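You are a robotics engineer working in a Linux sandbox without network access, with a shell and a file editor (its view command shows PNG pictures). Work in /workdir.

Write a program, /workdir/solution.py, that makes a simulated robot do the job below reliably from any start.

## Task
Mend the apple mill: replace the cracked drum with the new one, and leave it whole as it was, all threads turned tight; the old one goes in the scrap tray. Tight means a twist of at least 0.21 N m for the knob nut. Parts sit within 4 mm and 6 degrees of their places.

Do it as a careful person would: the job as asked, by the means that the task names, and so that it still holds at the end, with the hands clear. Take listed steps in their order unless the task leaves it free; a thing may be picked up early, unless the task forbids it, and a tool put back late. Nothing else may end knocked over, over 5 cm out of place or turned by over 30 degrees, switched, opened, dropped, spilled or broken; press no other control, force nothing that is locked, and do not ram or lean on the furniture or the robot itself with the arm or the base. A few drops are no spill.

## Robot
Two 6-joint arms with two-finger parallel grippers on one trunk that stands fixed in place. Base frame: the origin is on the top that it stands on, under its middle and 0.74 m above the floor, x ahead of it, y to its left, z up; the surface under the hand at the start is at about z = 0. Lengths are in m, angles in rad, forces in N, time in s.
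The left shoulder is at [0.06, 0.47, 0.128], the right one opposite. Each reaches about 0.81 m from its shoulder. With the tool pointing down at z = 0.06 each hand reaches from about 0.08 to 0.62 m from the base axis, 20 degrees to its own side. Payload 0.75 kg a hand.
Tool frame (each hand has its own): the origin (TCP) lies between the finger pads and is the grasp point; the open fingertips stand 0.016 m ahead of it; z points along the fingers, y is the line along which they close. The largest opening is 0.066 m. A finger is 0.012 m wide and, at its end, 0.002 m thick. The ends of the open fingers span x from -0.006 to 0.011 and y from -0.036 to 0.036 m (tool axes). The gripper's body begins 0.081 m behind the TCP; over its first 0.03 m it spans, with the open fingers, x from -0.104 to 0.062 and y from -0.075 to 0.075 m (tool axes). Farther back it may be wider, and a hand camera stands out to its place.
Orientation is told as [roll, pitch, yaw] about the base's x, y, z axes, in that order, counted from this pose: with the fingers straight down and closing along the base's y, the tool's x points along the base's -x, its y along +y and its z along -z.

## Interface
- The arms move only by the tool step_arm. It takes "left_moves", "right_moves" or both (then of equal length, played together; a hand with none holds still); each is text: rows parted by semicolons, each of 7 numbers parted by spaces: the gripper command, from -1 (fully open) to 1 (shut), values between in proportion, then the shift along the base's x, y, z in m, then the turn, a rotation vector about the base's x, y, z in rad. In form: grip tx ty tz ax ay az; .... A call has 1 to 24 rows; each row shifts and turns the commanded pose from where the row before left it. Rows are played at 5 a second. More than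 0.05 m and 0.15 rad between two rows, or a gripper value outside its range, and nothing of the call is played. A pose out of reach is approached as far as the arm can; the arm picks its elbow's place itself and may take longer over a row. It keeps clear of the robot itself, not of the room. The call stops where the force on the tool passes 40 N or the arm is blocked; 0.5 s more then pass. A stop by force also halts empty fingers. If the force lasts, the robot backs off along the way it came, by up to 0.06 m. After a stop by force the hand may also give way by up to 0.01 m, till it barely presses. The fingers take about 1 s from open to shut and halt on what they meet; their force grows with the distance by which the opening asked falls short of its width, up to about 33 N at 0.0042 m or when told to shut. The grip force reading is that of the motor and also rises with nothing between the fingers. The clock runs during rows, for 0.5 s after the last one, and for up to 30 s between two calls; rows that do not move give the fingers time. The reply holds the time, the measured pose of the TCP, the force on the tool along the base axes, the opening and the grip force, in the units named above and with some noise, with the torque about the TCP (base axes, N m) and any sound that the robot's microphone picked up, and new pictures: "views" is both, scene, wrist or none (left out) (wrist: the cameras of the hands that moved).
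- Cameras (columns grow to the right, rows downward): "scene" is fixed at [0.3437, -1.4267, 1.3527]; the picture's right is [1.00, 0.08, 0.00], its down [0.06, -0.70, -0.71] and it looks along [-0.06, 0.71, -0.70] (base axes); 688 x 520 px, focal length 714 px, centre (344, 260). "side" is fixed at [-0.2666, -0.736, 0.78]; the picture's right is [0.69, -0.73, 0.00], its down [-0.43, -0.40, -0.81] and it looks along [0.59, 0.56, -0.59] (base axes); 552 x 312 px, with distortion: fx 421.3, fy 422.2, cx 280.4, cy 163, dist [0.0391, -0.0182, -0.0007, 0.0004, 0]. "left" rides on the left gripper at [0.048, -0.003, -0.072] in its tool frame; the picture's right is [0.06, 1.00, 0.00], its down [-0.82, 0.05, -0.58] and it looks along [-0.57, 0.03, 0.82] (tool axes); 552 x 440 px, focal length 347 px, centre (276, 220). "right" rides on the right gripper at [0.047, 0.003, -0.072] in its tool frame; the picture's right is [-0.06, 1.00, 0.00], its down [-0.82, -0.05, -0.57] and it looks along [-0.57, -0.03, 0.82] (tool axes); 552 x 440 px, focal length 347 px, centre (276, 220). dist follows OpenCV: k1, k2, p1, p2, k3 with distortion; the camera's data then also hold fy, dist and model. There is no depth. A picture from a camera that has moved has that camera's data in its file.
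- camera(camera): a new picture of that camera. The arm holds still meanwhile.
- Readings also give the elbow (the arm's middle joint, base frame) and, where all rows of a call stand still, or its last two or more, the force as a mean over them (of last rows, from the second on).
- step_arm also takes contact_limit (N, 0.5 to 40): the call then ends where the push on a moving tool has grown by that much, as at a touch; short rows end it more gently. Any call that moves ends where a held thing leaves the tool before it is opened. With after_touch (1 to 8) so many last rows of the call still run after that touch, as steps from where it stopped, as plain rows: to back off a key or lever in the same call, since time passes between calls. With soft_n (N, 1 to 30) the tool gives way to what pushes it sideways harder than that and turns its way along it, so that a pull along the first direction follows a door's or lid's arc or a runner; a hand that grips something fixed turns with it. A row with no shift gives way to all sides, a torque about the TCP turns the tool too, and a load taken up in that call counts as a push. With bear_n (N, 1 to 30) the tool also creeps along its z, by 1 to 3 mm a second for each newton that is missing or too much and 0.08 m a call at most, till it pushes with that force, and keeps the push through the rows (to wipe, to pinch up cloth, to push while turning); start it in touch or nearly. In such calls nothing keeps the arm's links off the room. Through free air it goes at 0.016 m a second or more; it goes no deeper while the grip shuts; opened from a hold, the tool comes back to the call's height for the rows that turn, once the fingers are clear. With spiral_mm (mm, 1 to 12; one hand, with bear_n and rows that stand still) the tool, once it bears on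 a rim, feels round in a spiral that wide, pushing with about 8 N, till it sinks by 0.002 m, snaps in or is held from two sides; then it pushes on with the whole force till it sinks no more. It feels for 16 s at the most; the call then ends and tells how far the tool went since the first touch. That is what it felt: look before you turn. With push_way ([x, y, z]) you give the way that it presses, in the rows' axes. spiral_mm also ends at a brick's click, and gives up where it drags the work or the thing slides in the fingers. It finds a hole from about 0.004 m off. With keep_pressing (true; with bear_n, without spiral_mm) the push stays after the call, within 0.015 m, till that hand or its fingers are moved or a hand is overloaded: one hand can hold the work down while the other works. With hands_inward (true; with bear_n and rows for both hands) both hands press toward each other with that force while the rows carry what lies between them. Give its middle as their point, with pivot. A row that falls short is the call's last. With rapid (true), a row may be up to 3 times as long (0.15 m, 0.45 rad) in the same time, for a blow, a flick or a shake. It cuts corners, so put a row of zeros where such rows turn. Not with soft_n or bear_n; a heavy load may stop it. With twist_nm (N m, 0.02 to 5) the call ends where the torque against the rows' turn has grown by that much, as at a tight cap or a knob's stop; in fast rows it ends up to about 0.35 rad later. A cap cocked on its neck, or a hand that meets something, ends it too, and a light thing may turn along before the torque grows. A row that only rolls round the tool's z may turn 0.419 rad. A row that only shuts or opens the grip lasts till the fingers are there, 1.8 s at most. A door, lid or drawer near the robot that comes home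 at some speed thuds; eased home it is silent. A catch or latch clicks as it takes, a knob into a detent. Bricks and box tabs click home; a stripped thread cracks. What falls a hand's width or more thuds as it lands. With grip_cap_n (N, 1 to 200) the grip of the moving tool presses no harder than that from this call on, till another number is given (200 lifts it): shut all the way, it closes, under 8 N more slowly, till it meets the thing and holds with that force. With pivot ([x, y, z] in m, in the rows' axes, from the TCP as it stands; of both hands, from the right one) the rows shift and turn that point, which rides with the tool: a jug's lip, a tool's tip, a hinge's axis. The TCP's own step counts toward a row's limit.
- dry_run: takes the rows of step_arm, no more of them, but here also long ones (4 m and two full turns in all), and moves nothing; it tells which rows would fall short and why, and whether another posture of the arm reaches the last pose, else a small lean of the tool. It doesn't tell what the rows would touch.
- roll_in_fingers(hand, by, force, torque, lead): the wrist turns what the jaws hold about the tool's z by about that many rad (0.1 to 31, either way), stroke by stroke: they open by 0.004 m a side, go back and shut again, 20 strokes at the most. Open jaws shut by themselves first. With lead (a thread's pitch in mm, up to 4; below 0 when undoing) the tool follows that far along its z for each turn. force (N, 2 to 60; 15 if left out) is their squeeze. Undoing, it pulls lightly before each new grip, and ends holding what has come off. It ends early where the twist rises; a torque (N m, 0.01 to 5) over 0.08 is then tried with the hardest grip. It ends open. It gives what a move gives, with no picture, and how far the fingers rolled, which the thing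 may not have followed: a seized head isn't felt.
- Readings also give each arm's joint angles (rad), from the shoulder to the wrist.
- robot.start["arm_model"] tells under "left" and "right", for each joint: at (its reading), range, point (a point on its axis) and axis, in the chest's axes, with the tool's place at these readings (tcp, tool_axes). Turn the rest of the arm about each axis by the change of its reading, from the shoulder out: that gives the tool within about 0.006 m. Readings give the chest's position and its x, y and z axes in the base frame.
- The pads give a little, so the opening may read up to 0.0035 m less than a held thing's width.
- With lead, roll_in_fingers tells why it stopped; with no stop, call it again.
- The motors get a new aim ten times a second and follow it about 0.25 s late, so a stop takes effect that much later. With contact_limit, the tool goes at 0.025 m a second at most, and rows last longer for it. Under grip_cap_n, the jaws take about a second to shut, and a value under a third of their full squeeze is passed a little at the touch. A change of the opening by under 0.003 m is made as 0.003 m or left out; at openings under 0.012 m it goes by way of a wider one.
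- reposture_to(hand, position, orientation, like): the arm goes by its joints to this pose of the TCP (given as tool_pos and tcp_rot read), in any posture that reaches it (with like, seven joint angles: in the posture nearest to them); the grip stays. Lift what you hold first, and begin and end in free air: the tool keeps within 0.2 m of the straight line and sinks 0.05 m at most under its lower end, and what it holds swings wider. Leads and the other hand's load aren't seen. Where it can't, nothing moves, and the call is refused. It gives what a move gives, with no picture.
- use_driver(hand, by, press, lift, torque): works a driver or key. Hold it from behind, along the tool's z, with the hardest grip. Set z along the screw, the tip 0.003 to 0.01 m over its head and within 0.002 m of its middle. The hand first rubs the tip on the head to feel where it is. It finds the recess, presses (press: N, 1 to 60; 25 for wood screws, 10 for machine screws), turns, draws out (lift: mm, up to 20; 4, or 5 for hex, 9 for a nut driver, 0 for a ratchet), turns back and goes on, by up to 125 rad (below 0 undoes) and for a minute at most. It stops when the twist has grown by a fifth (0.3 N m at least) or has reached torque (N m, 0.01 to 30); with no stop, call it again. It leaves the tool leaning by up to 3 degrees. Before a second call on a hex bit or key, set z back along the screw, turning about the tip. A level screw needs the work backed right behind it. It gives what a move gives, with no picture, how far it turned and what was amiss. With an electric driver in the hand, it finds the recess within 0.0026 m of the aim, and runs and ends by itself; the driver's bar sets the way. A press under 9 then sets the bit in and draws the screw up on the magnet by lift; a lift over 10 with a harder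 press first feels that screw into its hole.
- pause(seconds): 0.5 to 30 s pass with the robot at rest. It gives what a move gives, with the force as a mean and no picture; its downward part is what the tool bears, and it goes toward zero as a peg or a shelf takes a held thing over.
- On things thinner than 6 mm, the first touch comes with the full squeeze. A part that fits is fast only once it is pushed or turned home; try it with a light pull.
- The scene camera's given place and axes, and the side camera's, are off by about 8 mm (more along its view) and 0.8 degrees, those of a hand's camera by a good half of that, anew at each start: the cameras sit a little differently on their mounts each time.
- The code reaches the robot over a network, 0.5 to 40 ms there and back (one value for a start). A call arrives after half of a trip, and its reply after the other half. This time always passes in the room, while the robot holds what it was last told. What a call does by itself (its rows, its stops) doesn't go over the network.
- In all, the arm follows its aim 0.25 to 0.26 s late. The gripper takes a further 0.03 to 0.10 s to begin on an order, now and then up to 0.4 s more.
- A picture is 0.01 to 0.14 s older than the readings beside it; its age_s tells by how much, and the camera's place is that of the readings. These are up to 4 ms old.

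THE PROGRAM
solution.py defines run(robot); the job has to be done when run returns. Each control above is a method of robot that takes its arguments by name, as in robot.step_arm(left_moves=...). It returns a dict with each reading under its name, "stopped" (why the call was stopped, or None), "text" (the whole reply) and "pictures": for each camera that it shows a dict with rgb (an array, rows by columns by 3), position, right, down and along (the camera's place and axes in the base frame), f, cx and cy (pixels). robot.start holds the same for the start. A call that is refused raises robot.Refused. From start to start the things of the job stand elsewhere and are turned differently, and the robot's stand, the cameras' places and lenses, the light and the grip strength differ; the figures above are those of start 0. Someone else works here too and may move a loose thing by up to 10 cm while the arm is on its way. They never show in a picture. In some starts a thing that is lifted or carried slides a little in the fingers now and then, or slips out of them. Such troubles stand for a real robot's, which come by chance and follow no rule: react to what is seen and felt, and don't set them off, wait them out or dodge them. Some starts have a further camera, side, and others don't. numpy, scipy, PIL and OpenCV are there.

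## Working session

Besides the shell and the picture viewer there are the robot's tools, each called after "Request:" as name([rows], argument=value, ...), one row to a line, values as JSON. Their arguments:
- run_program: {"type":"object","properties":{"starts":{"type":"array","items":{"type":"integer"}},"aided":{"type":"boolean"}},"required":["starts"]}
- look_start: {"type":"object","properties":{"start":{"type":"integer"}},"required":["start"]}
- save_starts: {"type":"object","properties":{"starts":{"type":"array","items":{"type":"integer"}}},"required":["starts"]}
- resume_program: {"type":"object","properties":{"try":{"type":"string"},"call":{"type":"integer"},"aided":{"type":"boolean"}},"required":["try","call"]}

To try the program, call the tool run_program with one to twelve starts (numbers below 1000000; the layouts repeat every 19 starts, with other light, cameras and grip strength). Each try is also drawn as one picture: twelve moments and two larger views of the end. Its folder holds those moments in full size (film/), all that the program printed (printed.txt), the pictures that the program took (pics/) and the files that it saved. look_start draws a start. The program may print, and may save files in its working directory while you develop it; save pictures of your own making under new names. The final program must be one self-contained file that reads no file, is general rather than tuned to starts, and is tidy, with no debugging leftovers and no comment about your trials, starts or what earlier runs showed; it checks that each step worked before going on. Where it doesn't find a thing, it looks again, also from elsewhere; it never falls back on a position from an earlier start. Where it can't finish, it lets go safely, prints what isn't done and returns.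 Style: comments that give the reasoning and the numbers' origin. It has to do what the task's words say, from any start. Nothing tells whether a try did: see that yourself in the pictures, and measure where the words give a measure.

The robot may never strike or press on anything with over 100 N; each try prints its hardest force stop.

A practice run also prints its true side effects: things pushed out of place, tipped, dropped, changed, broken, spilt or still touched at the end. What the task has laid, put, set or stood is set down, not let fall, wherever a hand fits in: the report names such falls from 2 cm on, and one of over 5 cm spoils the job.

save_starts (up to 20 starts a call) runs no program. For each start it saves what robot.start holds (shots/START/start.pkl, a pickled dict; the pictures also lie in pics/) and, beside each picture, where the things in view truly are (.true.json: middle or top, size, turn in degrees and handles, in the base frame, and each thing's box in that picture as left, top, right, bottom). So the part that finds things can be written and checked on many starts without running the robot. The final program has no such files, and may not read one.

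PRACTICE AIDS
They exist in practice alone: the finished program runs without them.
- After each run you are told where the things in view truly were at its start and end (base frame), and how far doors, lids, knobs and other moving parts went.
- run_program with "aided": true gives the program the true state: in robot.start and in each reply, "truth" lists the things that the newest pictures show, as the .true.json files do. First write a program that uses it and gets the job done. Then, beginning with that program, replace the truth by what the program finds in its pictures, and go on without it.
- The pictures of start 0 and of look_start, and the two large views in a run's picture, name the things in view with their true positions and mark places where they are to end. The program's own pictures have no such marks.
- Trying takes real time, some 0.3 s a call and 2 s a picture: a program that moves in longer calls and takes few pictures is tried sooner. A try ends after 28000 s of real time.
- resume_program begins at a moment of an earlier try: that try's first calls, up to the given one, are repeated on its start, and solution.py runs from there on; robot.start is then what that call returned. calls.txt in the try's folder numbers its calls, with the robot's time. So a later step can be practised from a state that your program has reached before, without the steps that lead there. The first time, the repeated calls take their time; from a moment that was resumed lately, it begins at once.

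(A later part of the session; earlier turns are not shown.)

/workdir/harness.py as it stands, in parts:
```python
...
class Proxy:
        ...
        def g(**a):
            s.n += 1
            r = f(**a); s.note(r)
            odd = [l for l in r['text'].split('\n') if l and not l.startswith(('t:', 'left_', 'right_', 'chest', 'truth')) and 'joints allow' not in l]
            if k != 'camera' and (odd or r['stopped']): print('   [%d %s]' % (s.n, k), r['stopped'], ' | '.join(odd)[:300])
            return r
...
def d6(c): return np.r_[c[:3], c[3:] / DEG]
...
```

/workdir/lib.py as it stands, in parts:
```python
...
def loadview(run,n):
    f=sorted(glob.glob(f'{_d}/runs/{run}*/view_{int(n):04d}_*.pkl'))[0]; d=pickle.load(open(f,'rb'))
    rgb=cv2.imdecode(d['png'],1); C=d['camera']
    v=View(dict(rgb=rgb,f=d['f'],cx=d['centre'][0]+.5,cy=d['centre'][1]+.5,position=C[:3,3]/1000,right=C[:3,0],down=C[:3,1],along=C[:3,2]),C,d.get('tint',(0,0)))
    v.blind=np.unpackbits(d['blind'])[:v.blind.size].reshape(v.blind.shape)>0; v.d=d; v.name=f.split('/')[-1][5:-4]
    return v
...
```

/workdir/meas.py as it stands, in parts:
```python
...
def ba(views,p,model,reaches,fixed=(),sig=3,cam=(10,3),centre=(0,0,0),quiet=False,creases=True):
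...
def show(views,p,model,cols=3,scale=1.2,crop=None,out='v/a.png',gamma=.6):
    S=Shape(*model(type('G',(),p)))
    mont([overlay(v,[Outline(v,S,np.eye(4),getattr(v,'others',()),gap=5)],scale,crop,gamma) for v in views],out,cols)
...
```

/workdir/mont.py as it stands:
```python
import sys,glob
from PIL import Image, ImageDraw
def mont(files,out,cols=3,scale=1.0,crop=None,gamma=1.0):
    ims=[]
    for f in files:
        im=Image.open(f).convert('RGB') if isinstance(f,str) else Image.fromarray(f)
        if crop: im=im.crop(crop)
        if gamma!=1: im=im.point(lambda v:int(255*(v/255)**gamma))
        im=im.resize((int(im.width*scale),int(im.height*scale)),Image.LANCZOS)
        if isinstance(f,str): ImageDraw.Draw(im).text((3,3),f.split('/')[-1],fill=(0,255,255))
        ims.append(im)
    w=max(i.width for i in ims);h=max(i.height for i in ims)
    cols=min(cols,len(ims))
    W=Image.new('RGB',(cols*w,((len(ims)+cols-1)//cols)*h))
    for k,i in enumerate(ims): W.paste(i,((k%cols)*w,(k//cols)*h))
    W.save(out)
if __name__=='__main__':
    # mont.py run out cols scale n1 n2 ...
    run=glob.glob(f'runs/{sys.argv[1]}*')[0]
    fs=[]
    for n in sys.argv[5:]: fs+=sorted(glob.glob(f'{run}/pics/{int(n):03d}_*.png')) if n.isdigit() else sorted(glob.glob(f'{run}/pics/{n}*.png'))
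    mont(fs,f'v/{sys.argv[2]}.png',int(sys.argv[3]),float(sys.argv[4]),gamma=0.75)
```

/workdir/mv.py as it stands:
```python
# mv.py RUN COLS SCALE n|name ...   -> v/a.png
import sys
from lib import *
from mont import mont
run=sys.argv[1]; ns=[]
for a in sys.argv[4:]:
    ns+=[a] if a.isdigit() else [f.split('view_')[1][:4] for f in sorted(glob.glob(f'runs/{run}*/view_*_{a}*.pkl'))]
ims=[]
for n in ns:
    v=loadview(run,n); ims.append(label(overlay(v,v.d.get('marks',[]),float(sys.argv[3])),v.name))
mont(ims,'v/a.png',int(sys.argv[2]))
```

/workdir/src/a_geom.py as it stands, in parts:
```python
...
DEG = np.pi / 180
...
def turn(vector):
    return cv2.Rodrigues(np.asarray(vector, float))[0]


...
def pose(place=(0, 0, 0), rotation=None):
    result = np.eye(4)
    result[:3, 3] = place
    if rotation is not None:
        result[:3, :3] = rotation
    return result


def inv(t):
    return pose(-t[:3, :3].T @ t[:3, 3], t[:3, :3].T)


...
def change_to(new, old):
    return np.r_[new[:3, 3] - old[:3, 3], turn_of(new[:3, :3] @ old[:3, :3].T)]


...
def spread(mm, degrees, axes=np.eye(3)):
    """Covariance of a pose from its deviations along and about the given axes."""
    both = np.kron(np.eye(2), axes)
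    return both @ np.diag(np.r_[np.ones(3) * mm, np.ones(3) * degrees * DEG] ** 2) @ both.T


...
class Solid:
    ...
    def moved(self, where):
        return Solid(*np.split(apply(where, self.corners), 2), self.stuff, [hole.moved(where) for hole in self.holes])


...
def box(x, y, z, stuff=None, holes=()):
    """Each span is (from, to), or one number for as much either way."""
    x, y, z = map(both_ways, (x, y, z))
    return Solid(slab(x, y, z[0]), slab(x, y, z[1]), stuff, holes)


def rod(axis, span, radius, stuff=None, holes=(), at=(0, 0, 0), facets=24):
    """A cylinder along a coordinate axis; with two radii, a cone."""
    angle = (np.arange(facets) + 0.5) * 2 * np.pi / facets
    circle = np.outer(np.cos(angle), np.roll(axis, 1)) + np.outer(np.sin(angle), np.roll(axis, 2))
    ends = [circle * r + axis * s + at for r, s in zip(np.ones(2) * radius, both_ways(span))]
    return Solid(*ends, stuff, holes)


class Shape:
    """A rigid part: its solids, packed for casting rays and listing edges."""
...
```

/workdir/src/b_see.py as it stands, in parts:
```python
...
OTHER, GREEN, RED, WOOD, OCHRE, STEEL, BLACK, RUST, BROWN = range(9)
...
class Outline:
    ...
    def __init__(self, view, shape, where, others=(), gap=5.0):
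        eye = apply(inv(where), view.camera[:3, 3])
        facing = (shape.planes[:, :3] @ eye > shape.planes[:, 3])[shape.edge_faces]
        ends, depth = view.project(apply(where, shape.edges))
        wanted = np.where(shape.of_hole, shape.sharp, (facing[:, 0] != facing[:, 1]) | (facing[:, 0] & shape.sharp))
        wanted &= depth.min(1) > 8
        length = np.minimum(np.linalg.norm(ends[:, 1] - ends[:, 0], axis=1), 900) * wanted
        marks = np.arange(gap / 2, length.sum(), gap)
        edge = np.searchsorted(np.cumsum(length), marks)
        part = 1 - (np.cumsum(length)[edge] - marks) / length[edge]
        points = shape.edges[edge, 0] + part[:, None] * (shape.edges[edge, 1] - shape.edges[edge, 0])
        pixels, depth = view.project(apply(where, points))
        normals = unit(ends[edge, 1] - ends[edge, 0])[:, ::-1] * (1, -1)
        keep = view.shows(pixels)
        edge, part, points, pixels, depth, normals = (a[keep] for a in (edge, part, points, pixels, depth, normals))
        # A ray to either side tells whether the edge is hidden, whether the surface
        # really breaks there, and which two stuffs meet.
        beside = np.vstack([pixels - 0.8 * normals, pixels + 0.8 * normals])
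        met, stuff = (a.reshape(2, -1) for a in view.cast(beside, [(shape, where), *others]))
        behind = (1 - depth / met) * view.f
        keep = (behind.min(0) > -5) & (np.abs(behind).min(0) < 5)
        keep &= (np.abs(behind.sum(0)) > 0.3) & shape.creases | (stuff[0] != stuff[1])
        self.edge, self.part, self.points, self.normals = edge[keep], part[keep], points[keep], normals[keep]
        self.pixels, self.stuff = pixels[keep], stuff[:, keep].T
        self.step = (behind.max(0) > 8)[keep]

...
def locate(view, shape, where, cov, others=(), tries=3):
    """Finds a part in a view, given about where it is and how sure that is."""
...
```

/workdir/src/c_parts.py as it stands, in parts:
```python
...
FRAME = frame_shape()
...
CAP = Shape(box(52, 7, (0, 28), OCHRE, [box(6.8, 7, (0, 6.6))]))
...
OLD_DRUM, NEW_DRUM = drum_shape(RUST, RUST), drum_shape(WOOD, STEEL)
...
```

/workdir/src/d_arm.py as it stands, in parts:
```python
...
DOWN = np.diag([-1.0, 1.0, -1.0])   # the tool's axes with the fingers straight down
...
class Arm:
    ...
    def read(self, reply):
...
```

View /workdir/v/a.png

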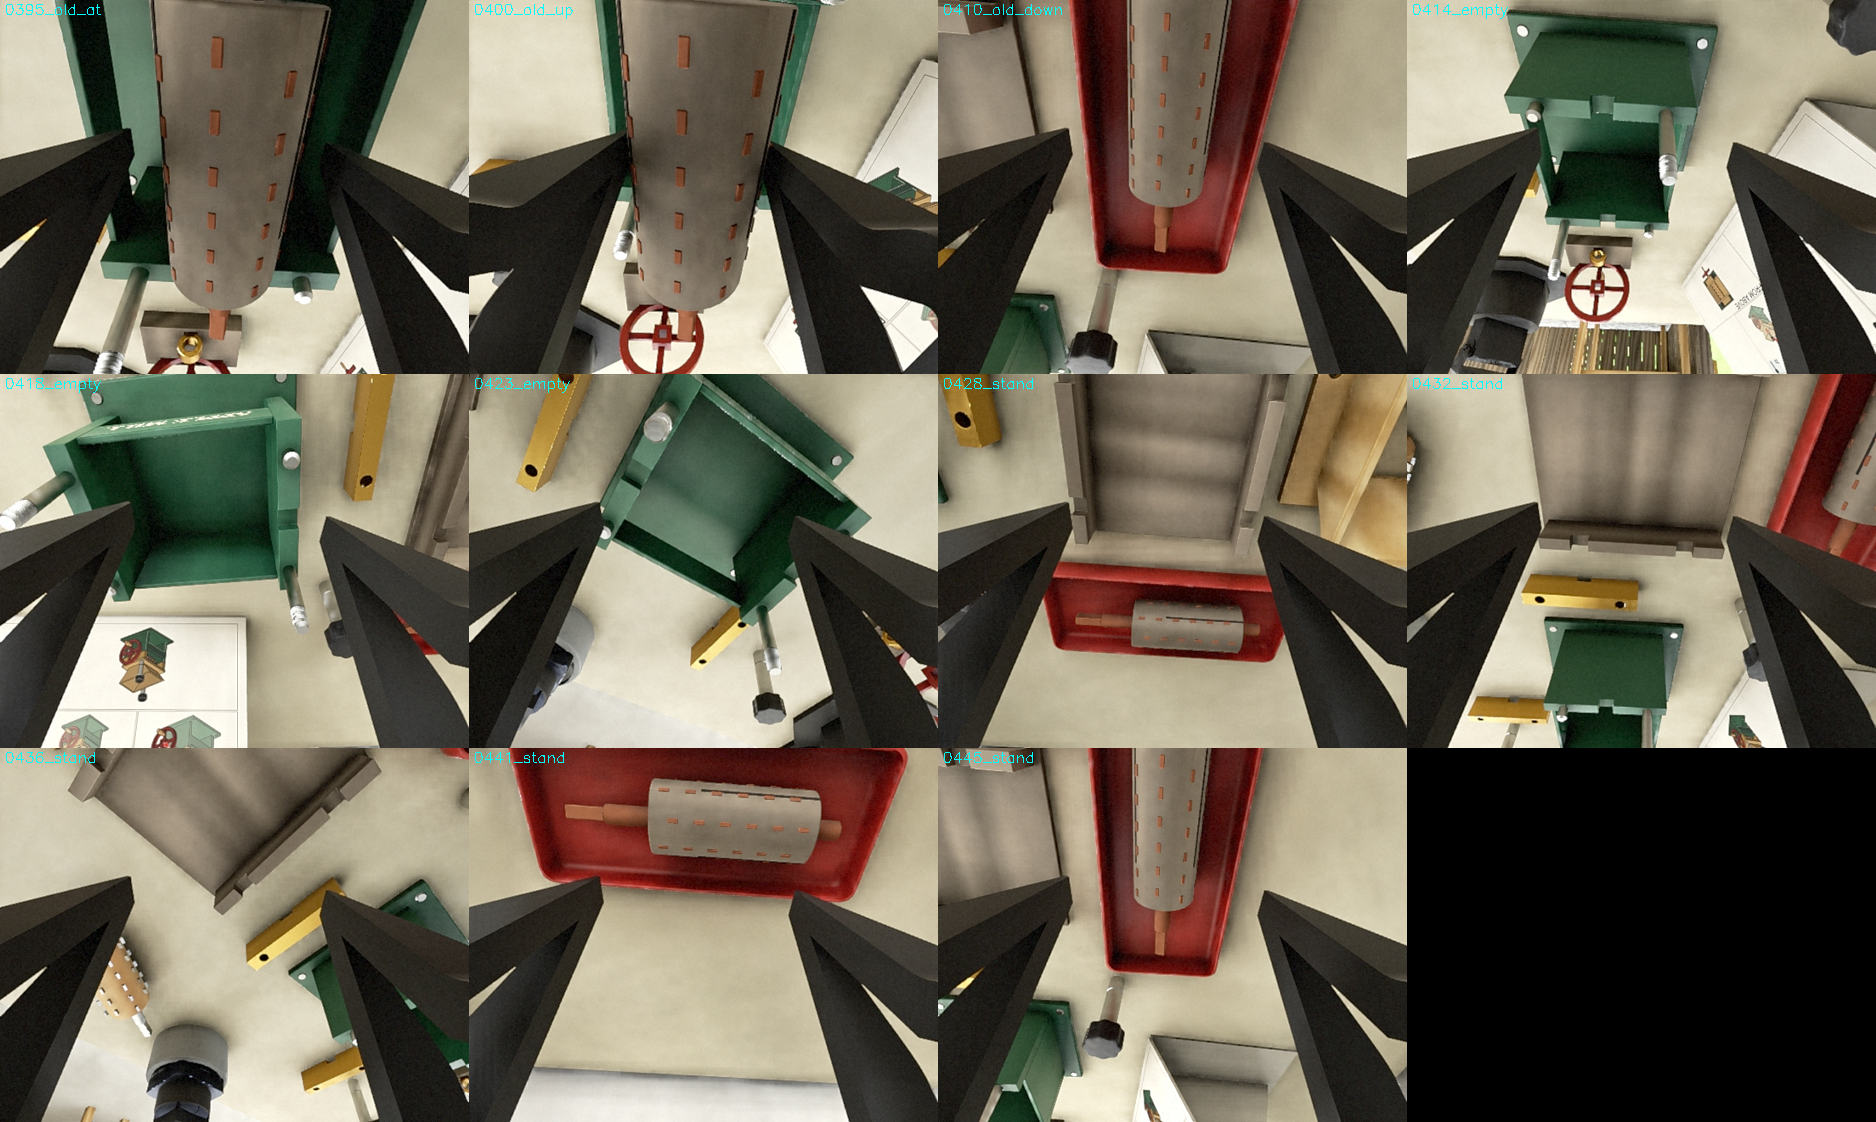

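```bash
cd /workdir && python3 mv.py 019 3 1.1 new
```

```text
(no output)
```

View /workdir/v/a.png

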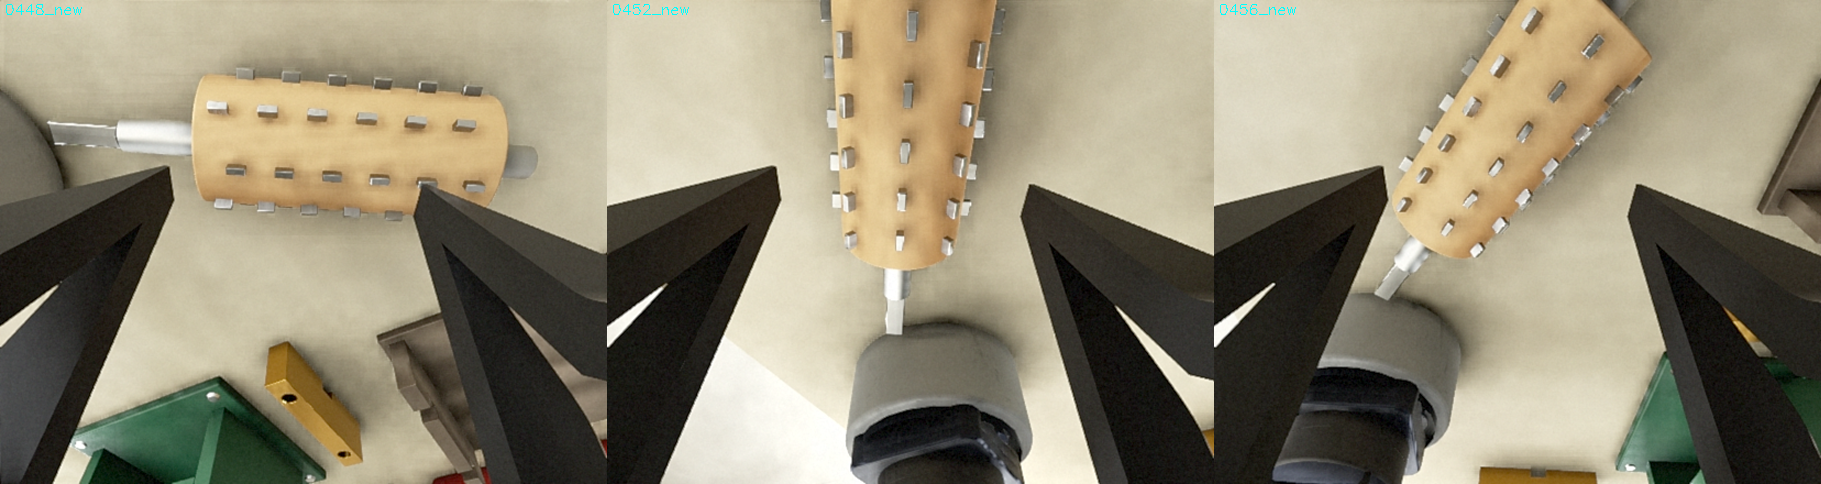

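```bash
cd /workdir && cat > m1.py <<'E'
from meas import *
def frame(g):
    s=[box(g.bx,g.by,(0,g.bz),GREEN)]
    for sg in (-1,1):
        y=tuple(sorted((sg*g.y0,sg*g.y1)))
        s.append(box(g.wx,y,(g.bz,90),GREEN,[box(g.nx,y,(g.nz,90))]))
        s.append(box(tuple(sorted((sg*g.cx0,sg*g.cx1))),g.y0,(g.cz0,g.cz1),GREEN))
        s.append(rod(Z,(90,g.sz),g.sr,STEEL,at=(sg*g.sx,sg*g.sy,0),facets=16))
        s.append(rod(Z,(g.sz,g.sz+1.2),(g.sr,g.sr-1),STEEL,at=(sg*g.sx,sg*g.sy,0),facets=16))
        s.append(rod(Z,(90,g.pz),g.pr,STEEL,at=(-sg*g.px,sg*g.sy,0),facets=16))
        s.append(rod(Z,(g.pz,g.pz+1.2),(g.pr,g.pr-1),STEEL,at=(-sg*g.px,sg*g.sy,0),facets=16))
    for x,y in itertools.product((-1,1),(-1,1)): s.append(rod(Z,(6,9),3.4,STEEL,at=(x*g.ox,y*g.oy,0),facets=12))
    return s
V=[loadview('019',n) for n in (353,357,383,387,414,418,423,432)]
for v in V[:4]: v.others=[(OLD_DRUM,pose(90*Z))]
for v in V[:2]: v.others.append((CAP,pose((0,58,90))))
p=dict(bx=75,by=75,bz=6,y0=51,y1=65,wx=52.3,nx=6.6,nz=83.7,cx0=48.5,cx1=52.3,cz0=47.5,cz1=77,sz=141,sr=4,sx=36,sy=58,pz=99,pr=3.8,px=36,ox=65,oy=64)
p=ba(V,p,frame,[10,7,5,3,3],fixed=('bx',),sig=2)
print(ba.acc.round(2))
pickle.dump([v.camera for v in V],open('/tmp/cams.pkl','wb'))
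show([V[i] for i in (1,2,4,5,6,3)],p,frame,3,1.15)
E
python3 m1.py
```

```text
inl 0.78 rms 0.4
by=74.96 bz=7.07 y0=52.37 y1=64.12 wx=53.11 nx=6.52 nz=83.97 cx0=49.75 cx1=53.19 cz0=50.65 cz1=77.35 sz=139.22 sr=4.01 sx=36.33 sy=58.42 pz=100.68 pr=2.71 px=35.95 ox=65.37 oy=64.44
[[-0.16  0.52 -1.14  0.   -0.   -0.  ]
 [ 0.13 -0.05 -1.43  0.    0.01  0.  ]
 [-0.02 -0.67 -1.77 -0.   -0.    0.  ]
 [ 0.1   0.04 -2.11  0.    0.01  0.  ]
 [-0.02 -0.65 -1.74 -0.   -0.    0.  ]
 [-0.03  0.2  -1.81 -0.01  0.01 -0.  ]
 [ 0.09 -0.1  -2.61  0.01 -0.01 -0.  ]
 [ 0.28 -2.03 -1.7   0.01 -0.01 -0.  ]]
```

View /workdir/v/a.png

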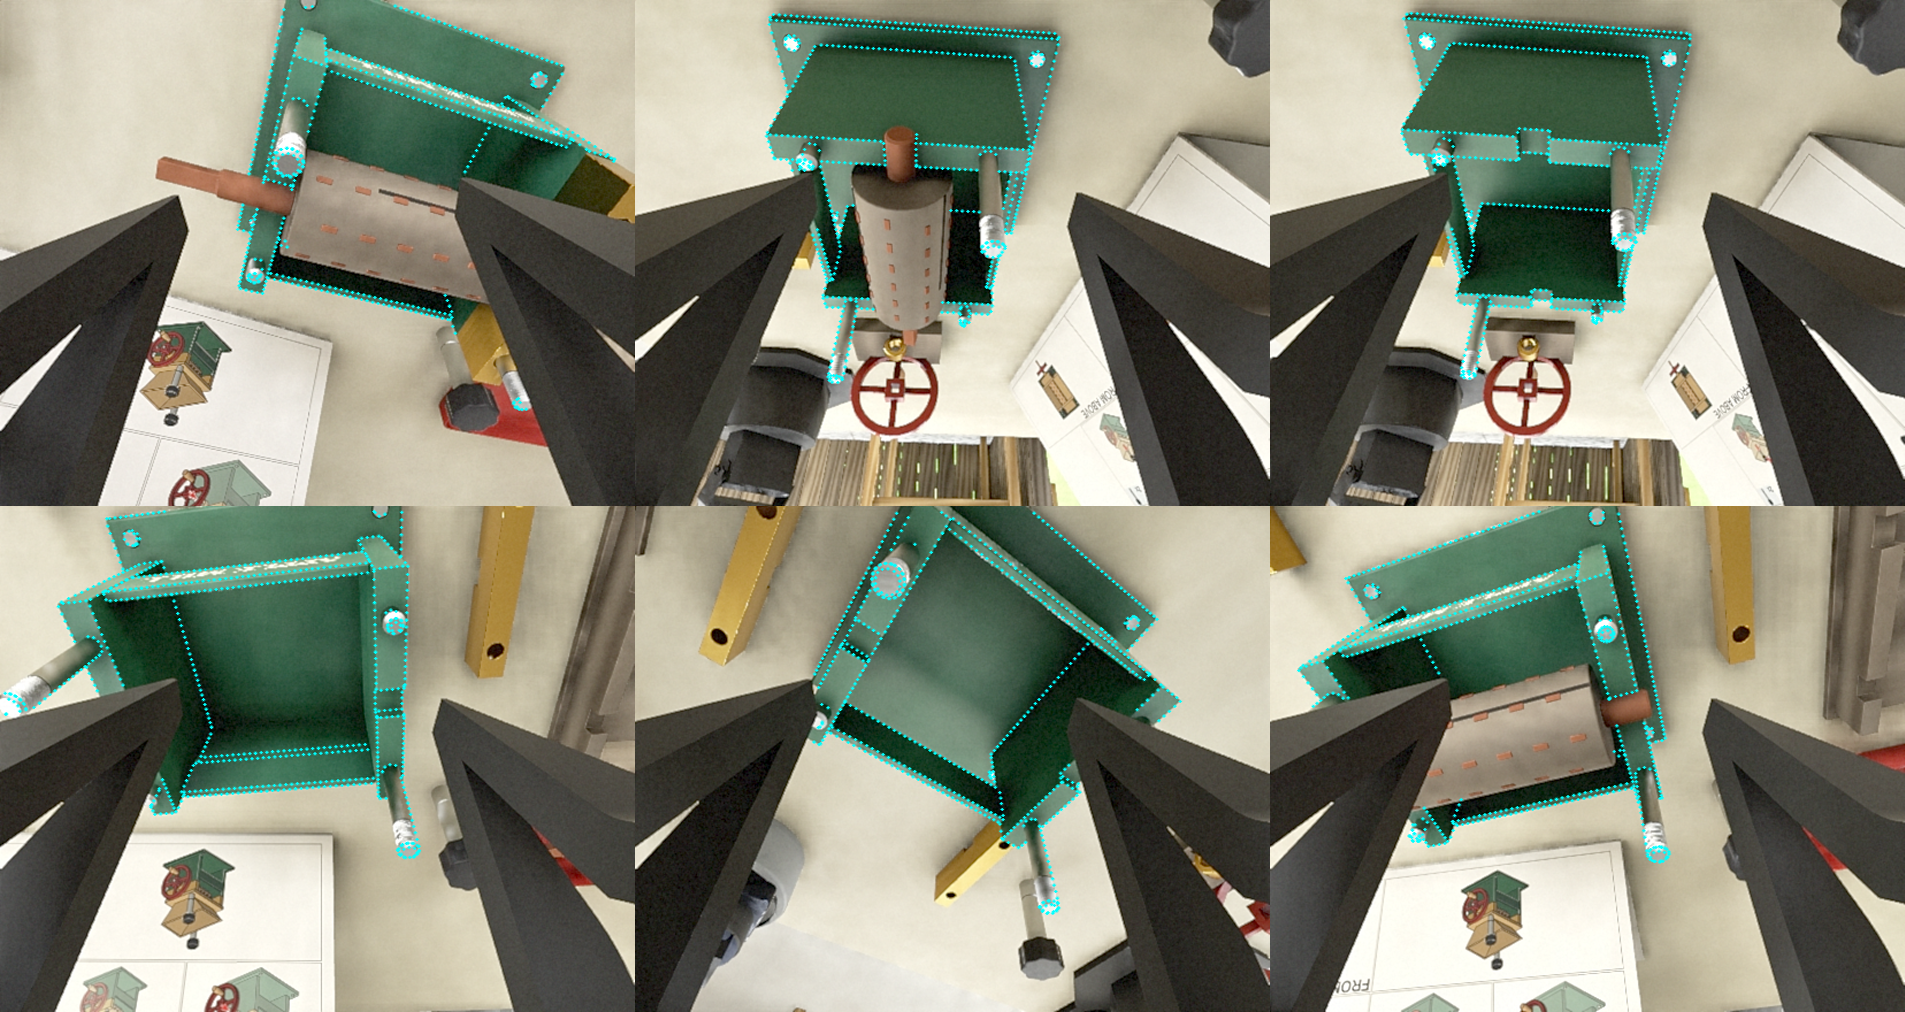

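```bash
cd /workdir && sed -i "s/fixed=('bx',)/fixed=('sx','sy','px')/; s/y0=51,y1=65/y0=52,y1=64/; s/sz=141/sz=139/; s/pz=99,pr=3.8/pz=100.6,pr=2.8/; s/cz0=47.5/cz0=50/; s/^show.*//; s/print(ba.acc.round(2))//" m1.py && python3 m1.py
cat > m2.py <<'E'
from meas import *
def cap(g):
    return [box(g.x,g.y,(0,28),OCHRE,[box(g.nx,g.y,(0,g.nz))]+[rod(Z,(0,28),g.r,at=(s*36,0,0)) for s in (-1,1)])]
V=[]
for n,w in ((340,None),(370,None),(349,(-139,-101,0)),(379,(-29,124,0)),(432,(-29,124,0)),(436,(-29,124,0)),(418,(-29,124,0)),(448,(-29,124,0)),(331,(0,-58,90))):
    v=loadview('019',n)
    if w is None: P=v.d['tool']@inv(pose((-14.4 if n==340 else 3.6,0,34 if n==340 else 39),DOWN))
    else: P=pose(w)
    s=locate(v,CAP,P,spread(4,2)); print(n,s.share,d6(change_to(s.pose,P)))
    v.camera=inv(s.pose)@v.camera; V.append(v)
p=dict(x=52,y=7,nx=6.8,nz=6.6,r=4.5)
p=ba(V,p,cap,[10,7,5,3,3],sig=2)
show(V,p,cap,5,.7)
E
python3 m2.py
```

```text
inl 0.78 rms 0.4
bx=74.69 by=74.56 bz=7.28 y0=52.06 y1=63.77 wx=52.85 nx=6.49 nz=83.98 cx0=49.47 cx1=52.90 cz0=50.79 cz1=77.37 sz=139.02 sr=3.99 pz=100.45 pr=2.53 ox=65.11 oy=64.14
340 0.7395570250040489 [ 1.7   0.11 -0.42  0.41  0.81 -0.2 ]
370 0.9270867117825701 [ 2.18 -0.12 -2.43 -0.25  1.13 -0.67]
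349 0.9592176236753335 [ 0.91  0.72 -0.87 -1.02  0.07 -0.16]
379 0.9886377902156536 [-0.06  0.2  -2.17 -0.03 -0.14 -0.63]
432 0.9322592104423797 [-0.22 -0.96 -1.32  0.37 -0.52 -0.82]
436 0.9342854221243189 [ 0.18 -0.39 -0.51  0.08 -0.72 -0.8 ]
418 0.9675068244802689 [-0.26  0.72 -3.27 -0.21  0.36 -0.81]
448 0.8974938161581284 [ 2.04 -0.72 -2.03  0.48 -0.87 -0.52]
331 0.8319723936321778 [ 1.08 -0.27 -0.57 -0.46  0.88 -0.16]
inl 0.8 rms 0.32
x=51.41 y=6.81 nx=6.79 nz=6.64? r=4.78
```

View /workdir/v/a.png

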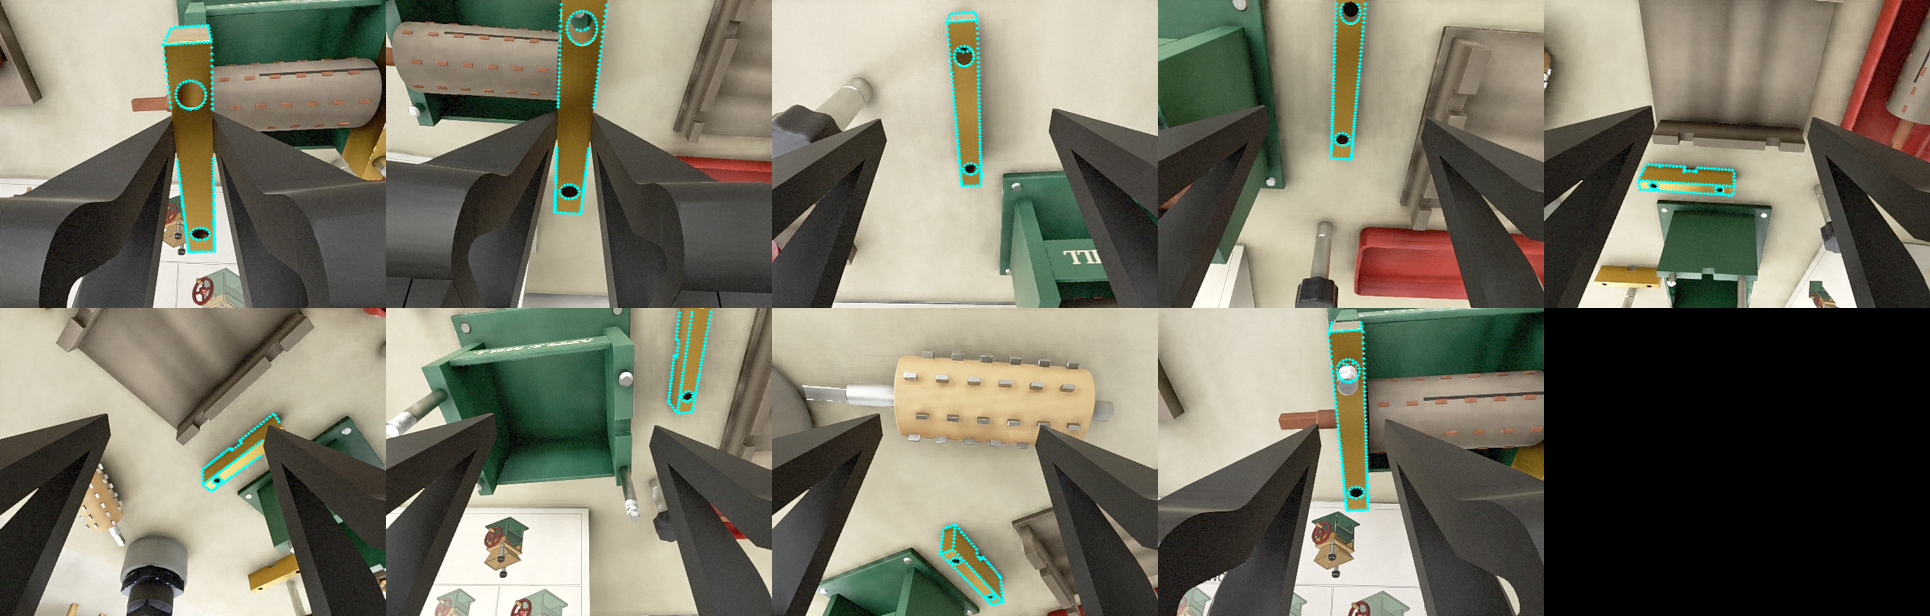

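```bash
cd /workdir && cat > m3.py <<'E'
from meas import *
def drum(g,body=WOOD,metal=STEEL):
    s=[rod(Y,g.L,g.R,body,facets=32),rod(Y,(-g.j0,g.j1),g.jr,metal),box(g.sq,(-g.e,-g.j0),g.sq,metal)]
    for k in range(8):
        T=pose((0,0,0),turn(Y*k*np.pi/4))
        for i in range(6):
            y=(i-2.5)*g.p+(g.o0 if k%2==0 else g.o1)
            s.append(box(g.tw,(y-g.tl,y+g.tl),(g.R-.5,g.T),metal).moved(T))
    return s
p=dict(L=47,R=20.5,j0=81,j1=68.5,jr=6,sq=4,e=103,p=14.5,o0=-3,o1=3,tw=1,tl=2.7,T=23.5)
yaw=(-124+90)*DEG; P=pose((64-255,204,23.5),turn(Z*yaw))@pose((0,17.2,0))
V=[]
for n in (448,452,456):
    v=loadview('019',n); s=locate(v,NEW_DRUM,P,spread(5,2)); print(n,s.share,d6(change_to(s.pose,P)))
    v.camera=inv(s.pose)@v.camera; V.append(v)
import sys
p['o0'],p['o1']=float(sys.argv[1]),float(sys.argv[2])
p=ba(V,p,drum,[12,8,7,5,3,3],sig=2,fixed=('jr',))
show(V,p,drum,3,1.15)
E
python3 m3.py -3 3 && python3 m3.py 3 -3
```

```text
448 0.6143079037206016 [-3.    1.09  4.65 -0.12 -0.87 -0.04]
452 0.5848893310159016 [-3.66 -4.25 -3.24  1.29 -1.66  0.03]
456 0.5382911379271152 [-0.54  2.12  4.89  0.85 -0.2  -0.15]
inl 0.52 rms 0.53
L=49.56? R=21.88 j0=80.08? j1=69.31? sq=3.19 e=104.66? p=15.24 o0=-4.85 o1=3.89 tw=-0.01 tl=4.44 T=23.05
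448 0.6143079037206016 [-3.    1.09  4.65 -0.12 -0.87 -0.04]
452 0.5848893310159016 [-3.66 -4.25 -3.24  1.29 -1.66  0.03]
456 0.5382911379271152 [-0.54  2.12  4.89  0.85 -0.2  -0.15]
inl 0.67 rms 0.44
L=48.80? R=22.41 j0=79.45? j1=68.99? sq=4.00 e=103.08? p=15.15 o0=2.73 o1=-3.31 tw=1.16 tl=2.89 T=25.10
```

View /workdir/v/a.png

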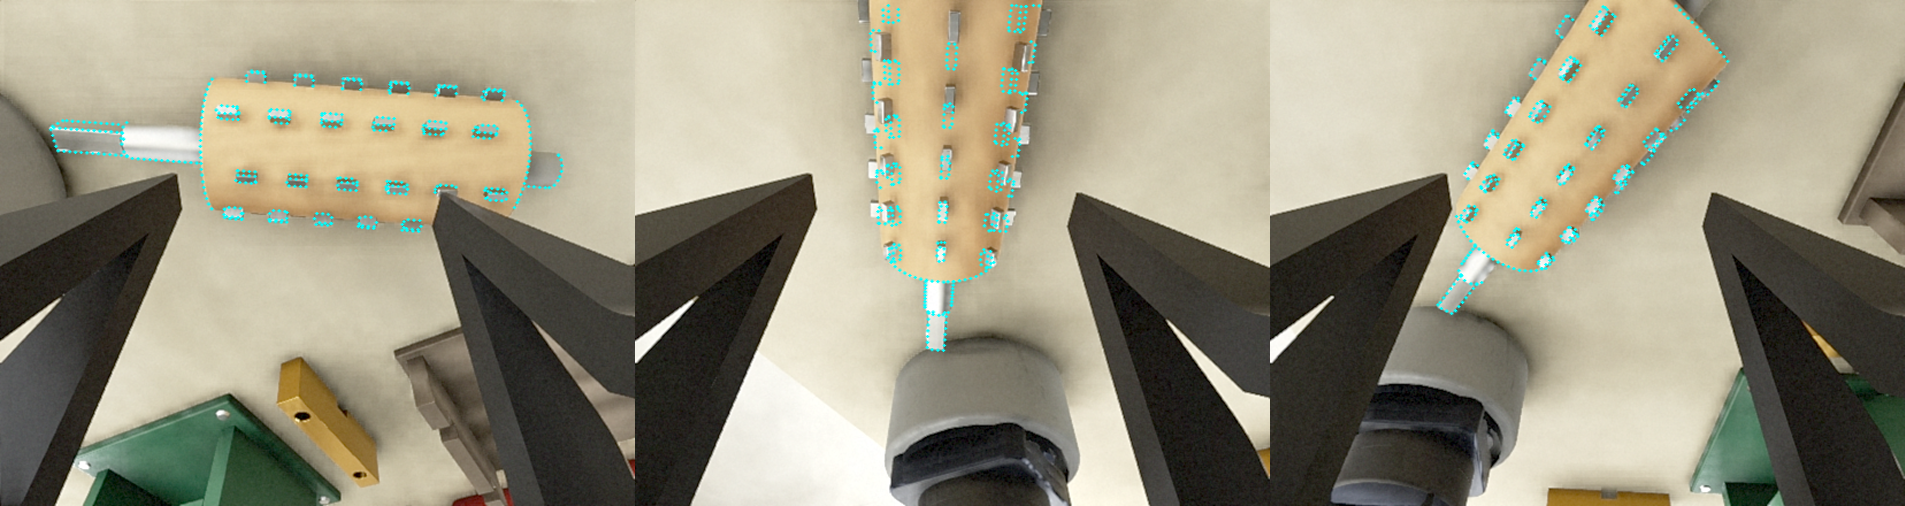

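```bash
cd /workdir && cat > m3.py <<'E'
from meas import *
def drum(g,body=WOOD,metal=STEEL):
    s=[rod(Y,g.L,g.R,body,facets=32),rod(Y,(-g.j0,g.j1),g.jr,metal),box(g.sq,(-g.e,-g.j0),g.sq,metal)]
    for k in range(8):
        T=pose((0,0,0),turn(Y*k*np.pi/4))
        for i in range(6):
            y=(i-2.5)*g.p+(g.o0 if k%2==0 else g.o1)
            s.append(box(g.tw,(y-g.tl,y+g.tl),(g.R-.5,g.T),metal).moved(T))
    return s
p=dict(L=48.5,R=22.3,j0=79.5,j1=69,jr=6,sq=4,e=103,p=15,o0=3,o1=-3,tw=1.1,tl=3,T=25.3)
S=Shape(*drum(type('G',(),p)))
yaw=(-124+90)*DEG; P=pose((64-255,204,23.5),turn(Z*yaw))@pose((0,17.2,0))
V=[]
for n in (448,452,456):
    v=loadview('019',n); t=time.time(); s=locate(v,S,P,spread(3,1.5)); print(n,s.share,d6(change_to(s.pose,P)),time.time()-t)
    v.camera=inv(s.pose)@v.camera; V.append(v)
p=ba(V,p,drum,[8,7,5,3,3],sig=2,fixed=('p',))
show(V,p,drum,3,1.15,out='v/b.png')
# old drum with the frame's cameras
cams=pickle.load(open('/tmp/cams.pkl','rb'))
V=[loadview('019',n) for n in (353,357,383,387)]
for v,c in zip(V,cams): v.camera=c; v.others=[(FRAME,np.eye(4))]
for v in V[:2]: v.others.append((CAP,pose((0,58,90))))
def old(g): return [s.moved(pose((g.dx,g.dy,90+g.dz),turn(Y*g.roll*DEG))) for s in drum(g,BROWN,RUST)]
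best=None
for r in (-15,15,30,-30):
    q=dict(p,T=22.8,roll=r,dx=0,dy=0,dz=0); q=ba(V,q,old,[8,7,5,3,3],sig=2,cam=(0.01,0.001),fixed=('p',))
    if r==15: best=q
show(V,best,old,4,.87)
E
python3 m3.py; python3 -c "
from mont import mont
from PIL import Image
import numpy as np
a=np.array(Image.open('v/a.png'));b=np.array(Image.open('v/b.png'));w=min(a.shape[1],b.shape[1]);Image.fromarray(np.vstack([a[:,:w],b[:,:w]])).save('v/a.png')"
```

```text
448 0.7376435234359421 [-0.85  0.21 -0.38  0.85 -0.87  0.09] 0.3190774917602539
452 0.6548404437820761 [-1.16 -0.12 -0.72  0.6  -0.61  0.01] 0.32914018630981445
456 0.6833859823845363 [-0.82  0.08 -0.54  0.82 -0.62  0.04] 0.28464412689208984
inl 0.79 rms 0.4
L=48.12 R=22.28 j0=79.69 j1=68.45 jr=5.58 sq=3.98 e=102.57 o0=2.44 o1=-3.52 tw=1.18 tl=2.89 T=24.96
inl 0.78 rms 0.45
L=48.79 R=22.28 j0=78.96 j1=68.66 jr=6.06 sq=3.83 e=103.11 o0=2.60 o1=-3.50 tw=1.22 tl=3.04 T=22.24 roll=-11.20 dx=0.30 dy=-1.32 dz=0.02
inl 0.53 rms 0.55
L=48.78 R=22.33 j0=78.71 j1=69.09 jr=5.76 sq=3.52 e=102.89 o0=3.88 o1=-2.09 tw=0.02 tl=2.12 T=22.70 roll=13.26 dx=0.48 dy=-1.43 dz=-0.48
inl 0.61 rms 0.5
L=48.85 R=22.30 j0=79.05 j1=68.79 jr=5.98 sq=3.53 e=103.15 o0=4.07 o1=-4.89 tw=-0.14 tl=4.48 T=22.55 roll=30.90 dx=0.39 dy=-1.30 dz=0.26
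inl 0.53 rms 0.53
L=48.77 R=22.14 j0=78.68 j1=69.15 jr=5.68 sq=3.55 e=102.80 o0=3.58 o1=-2.76 tw=-0.09 tl=2.29 T=22.70 roll=-31.86 dx=0.21 dy=-1.45 dz=-0.34
```

View /workdir/v/a.png

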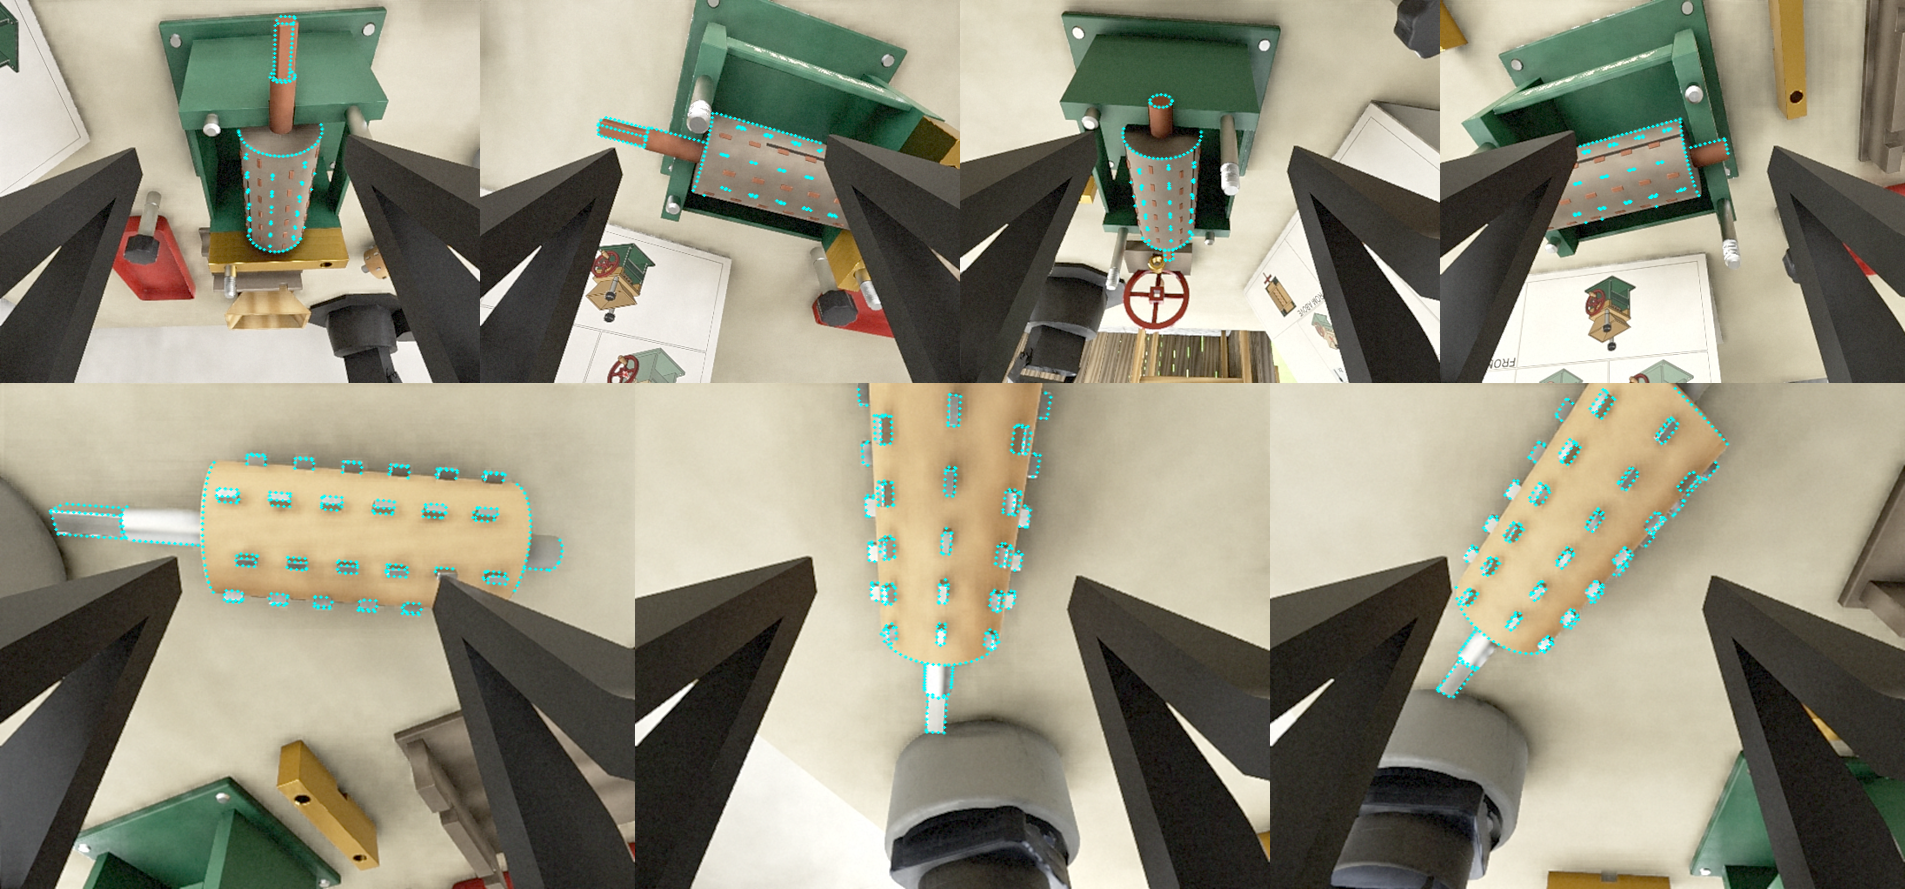

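```bash
cd /workdir && python3 - <<'E'
s=open('src/b_see.py').read()
s=s.replace("keep = (behind.min(0) > -5) & (np.abs(behind).min(0) < 5)","keep = (behind.max(0) > -4) & (behind.min(0) < 4) & (behind.min(0) > -20)")
open('src/b_see.py','w').write(s)
E
cat > m4.py <<'E'
from meas import *
def stand(g):
    s=[box(g.x,g.y,(0,g.z),BROWN)]
    for sg in (-1,1):
        y=tuple(sorted((sg*g.y0,sg*g.y1)))
        s.append(box(g.rx,y,(g.z,g.h),BROWN,[box((k*g.n-g.w,k*g.n+g.w),y,(g.nz,g.h)) for k in (-1,1)]))
    return s
P=pose((15,250,0))
V=[loadview('019',n) for n in (428,432,436,379,387,370)]
for v in V: v.camera=inv(P)@v.camera
p=dict(x=75,y=70,z=6,y0=55,y1=65,rx=72,h=36,n=40,w=6.5,nz=28)
show(V,p,stand,3,1.1,out='v/b.png')
p=ba(V,p,stand,[20,14,10,7,5,3,3],sig=4,cam=(2,1),fixed=('h',))
print(ba.acc.round(2))
show(V,p,stand,3,1.1)
E
python3 m4.py
```

```text
inl 0.79 rms 0.41
x=76.21 y=67.67 z=-0.34 y0=54.53 y1=64.32 rx=69.69 n=39.96 w=6.62 nz=28.95
[[ 0.95  1.47  4.06  0.07 -0.01  0.  ]
 [ 0.47  0.41  2.67  0.02 -0.01 -0.  ]
 [ 1.09  0.61  3.26  0.03  0.   -0.01]
 [ 1.32 -1.02 -4.34 -0.04 -0.02 -0.01]
 [-1.13 -1.82 -1.9  -0.02  0.02  0.  ]
 [ 0.11 -1.22 -1.24 -0.02 -0.02 -0.01]]
```

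View /workdir/v/a.png

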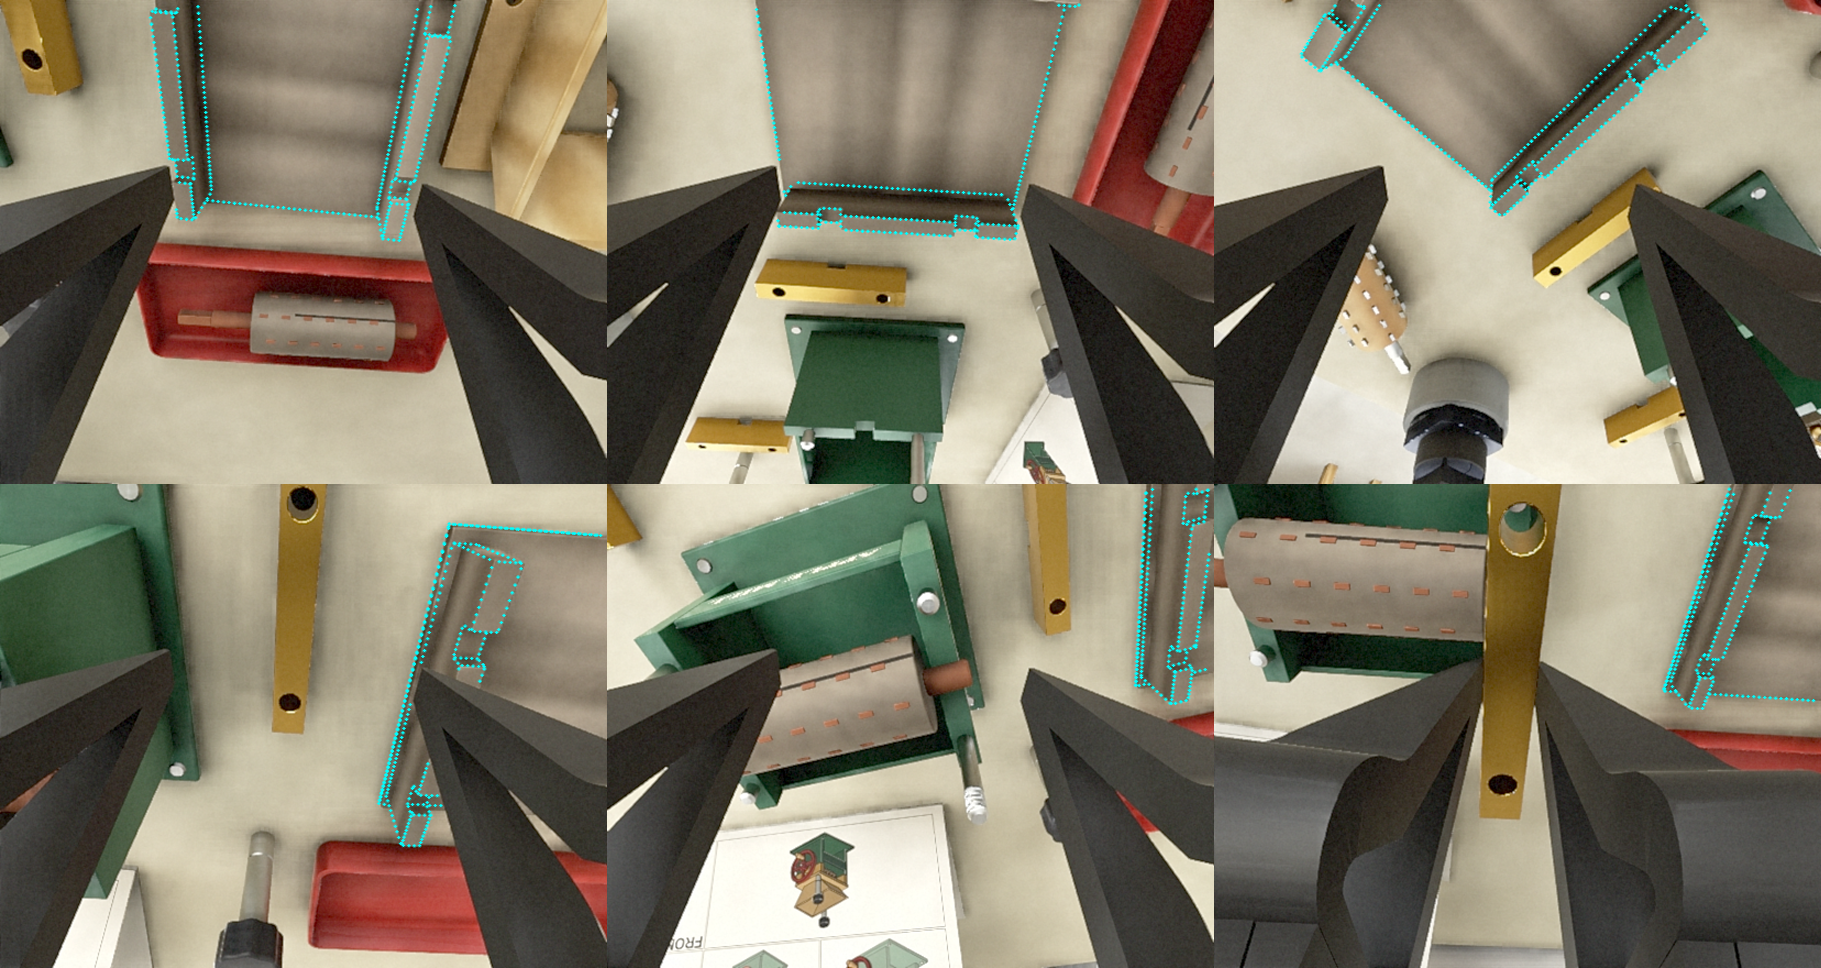

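```bash
cd /workdir && for r in 014 015 016 017; do ls runs/${r}_start8 | grep view_ | sed 's/view_//; s/.pkl//' | tr '\n' ' '; echo; done; python3 mv.py 015 5 0.68 hop
```

```text
0032_hover 0090_free 0095_nutinhand 0102_nutdown 0104_nutdown 0108_stud 0112_hover 0177_free 0180_nutinhand 0189_nutdown 0191_nutdown 0195_stud 
0201_hop_hover 0208_hop_at 0211_hop_up 0213_hop_up 0215_hop_up 0218_hop_seen 0229_hop_down 0232_hop_down 0236_caps 0239_caps 0242_caps 
0247_block 0252_wheel_hover 0257_wheel_at 0260_wheel_out 0262_wheel_out 0264_wheel_out 0266_wheel_out 0269_wheel_seen 0277_wheel_over 0283_wheel_in 
0288_wheel_down 0292_wheel_face 0297_wheel_face 0301_ring_front 0306_ring_hover 0308_ring_at 0311_ring_out 0313_ring_out 0315_ring_out 0317_ring_out 0320_ring_over 0326_ring_down 
```

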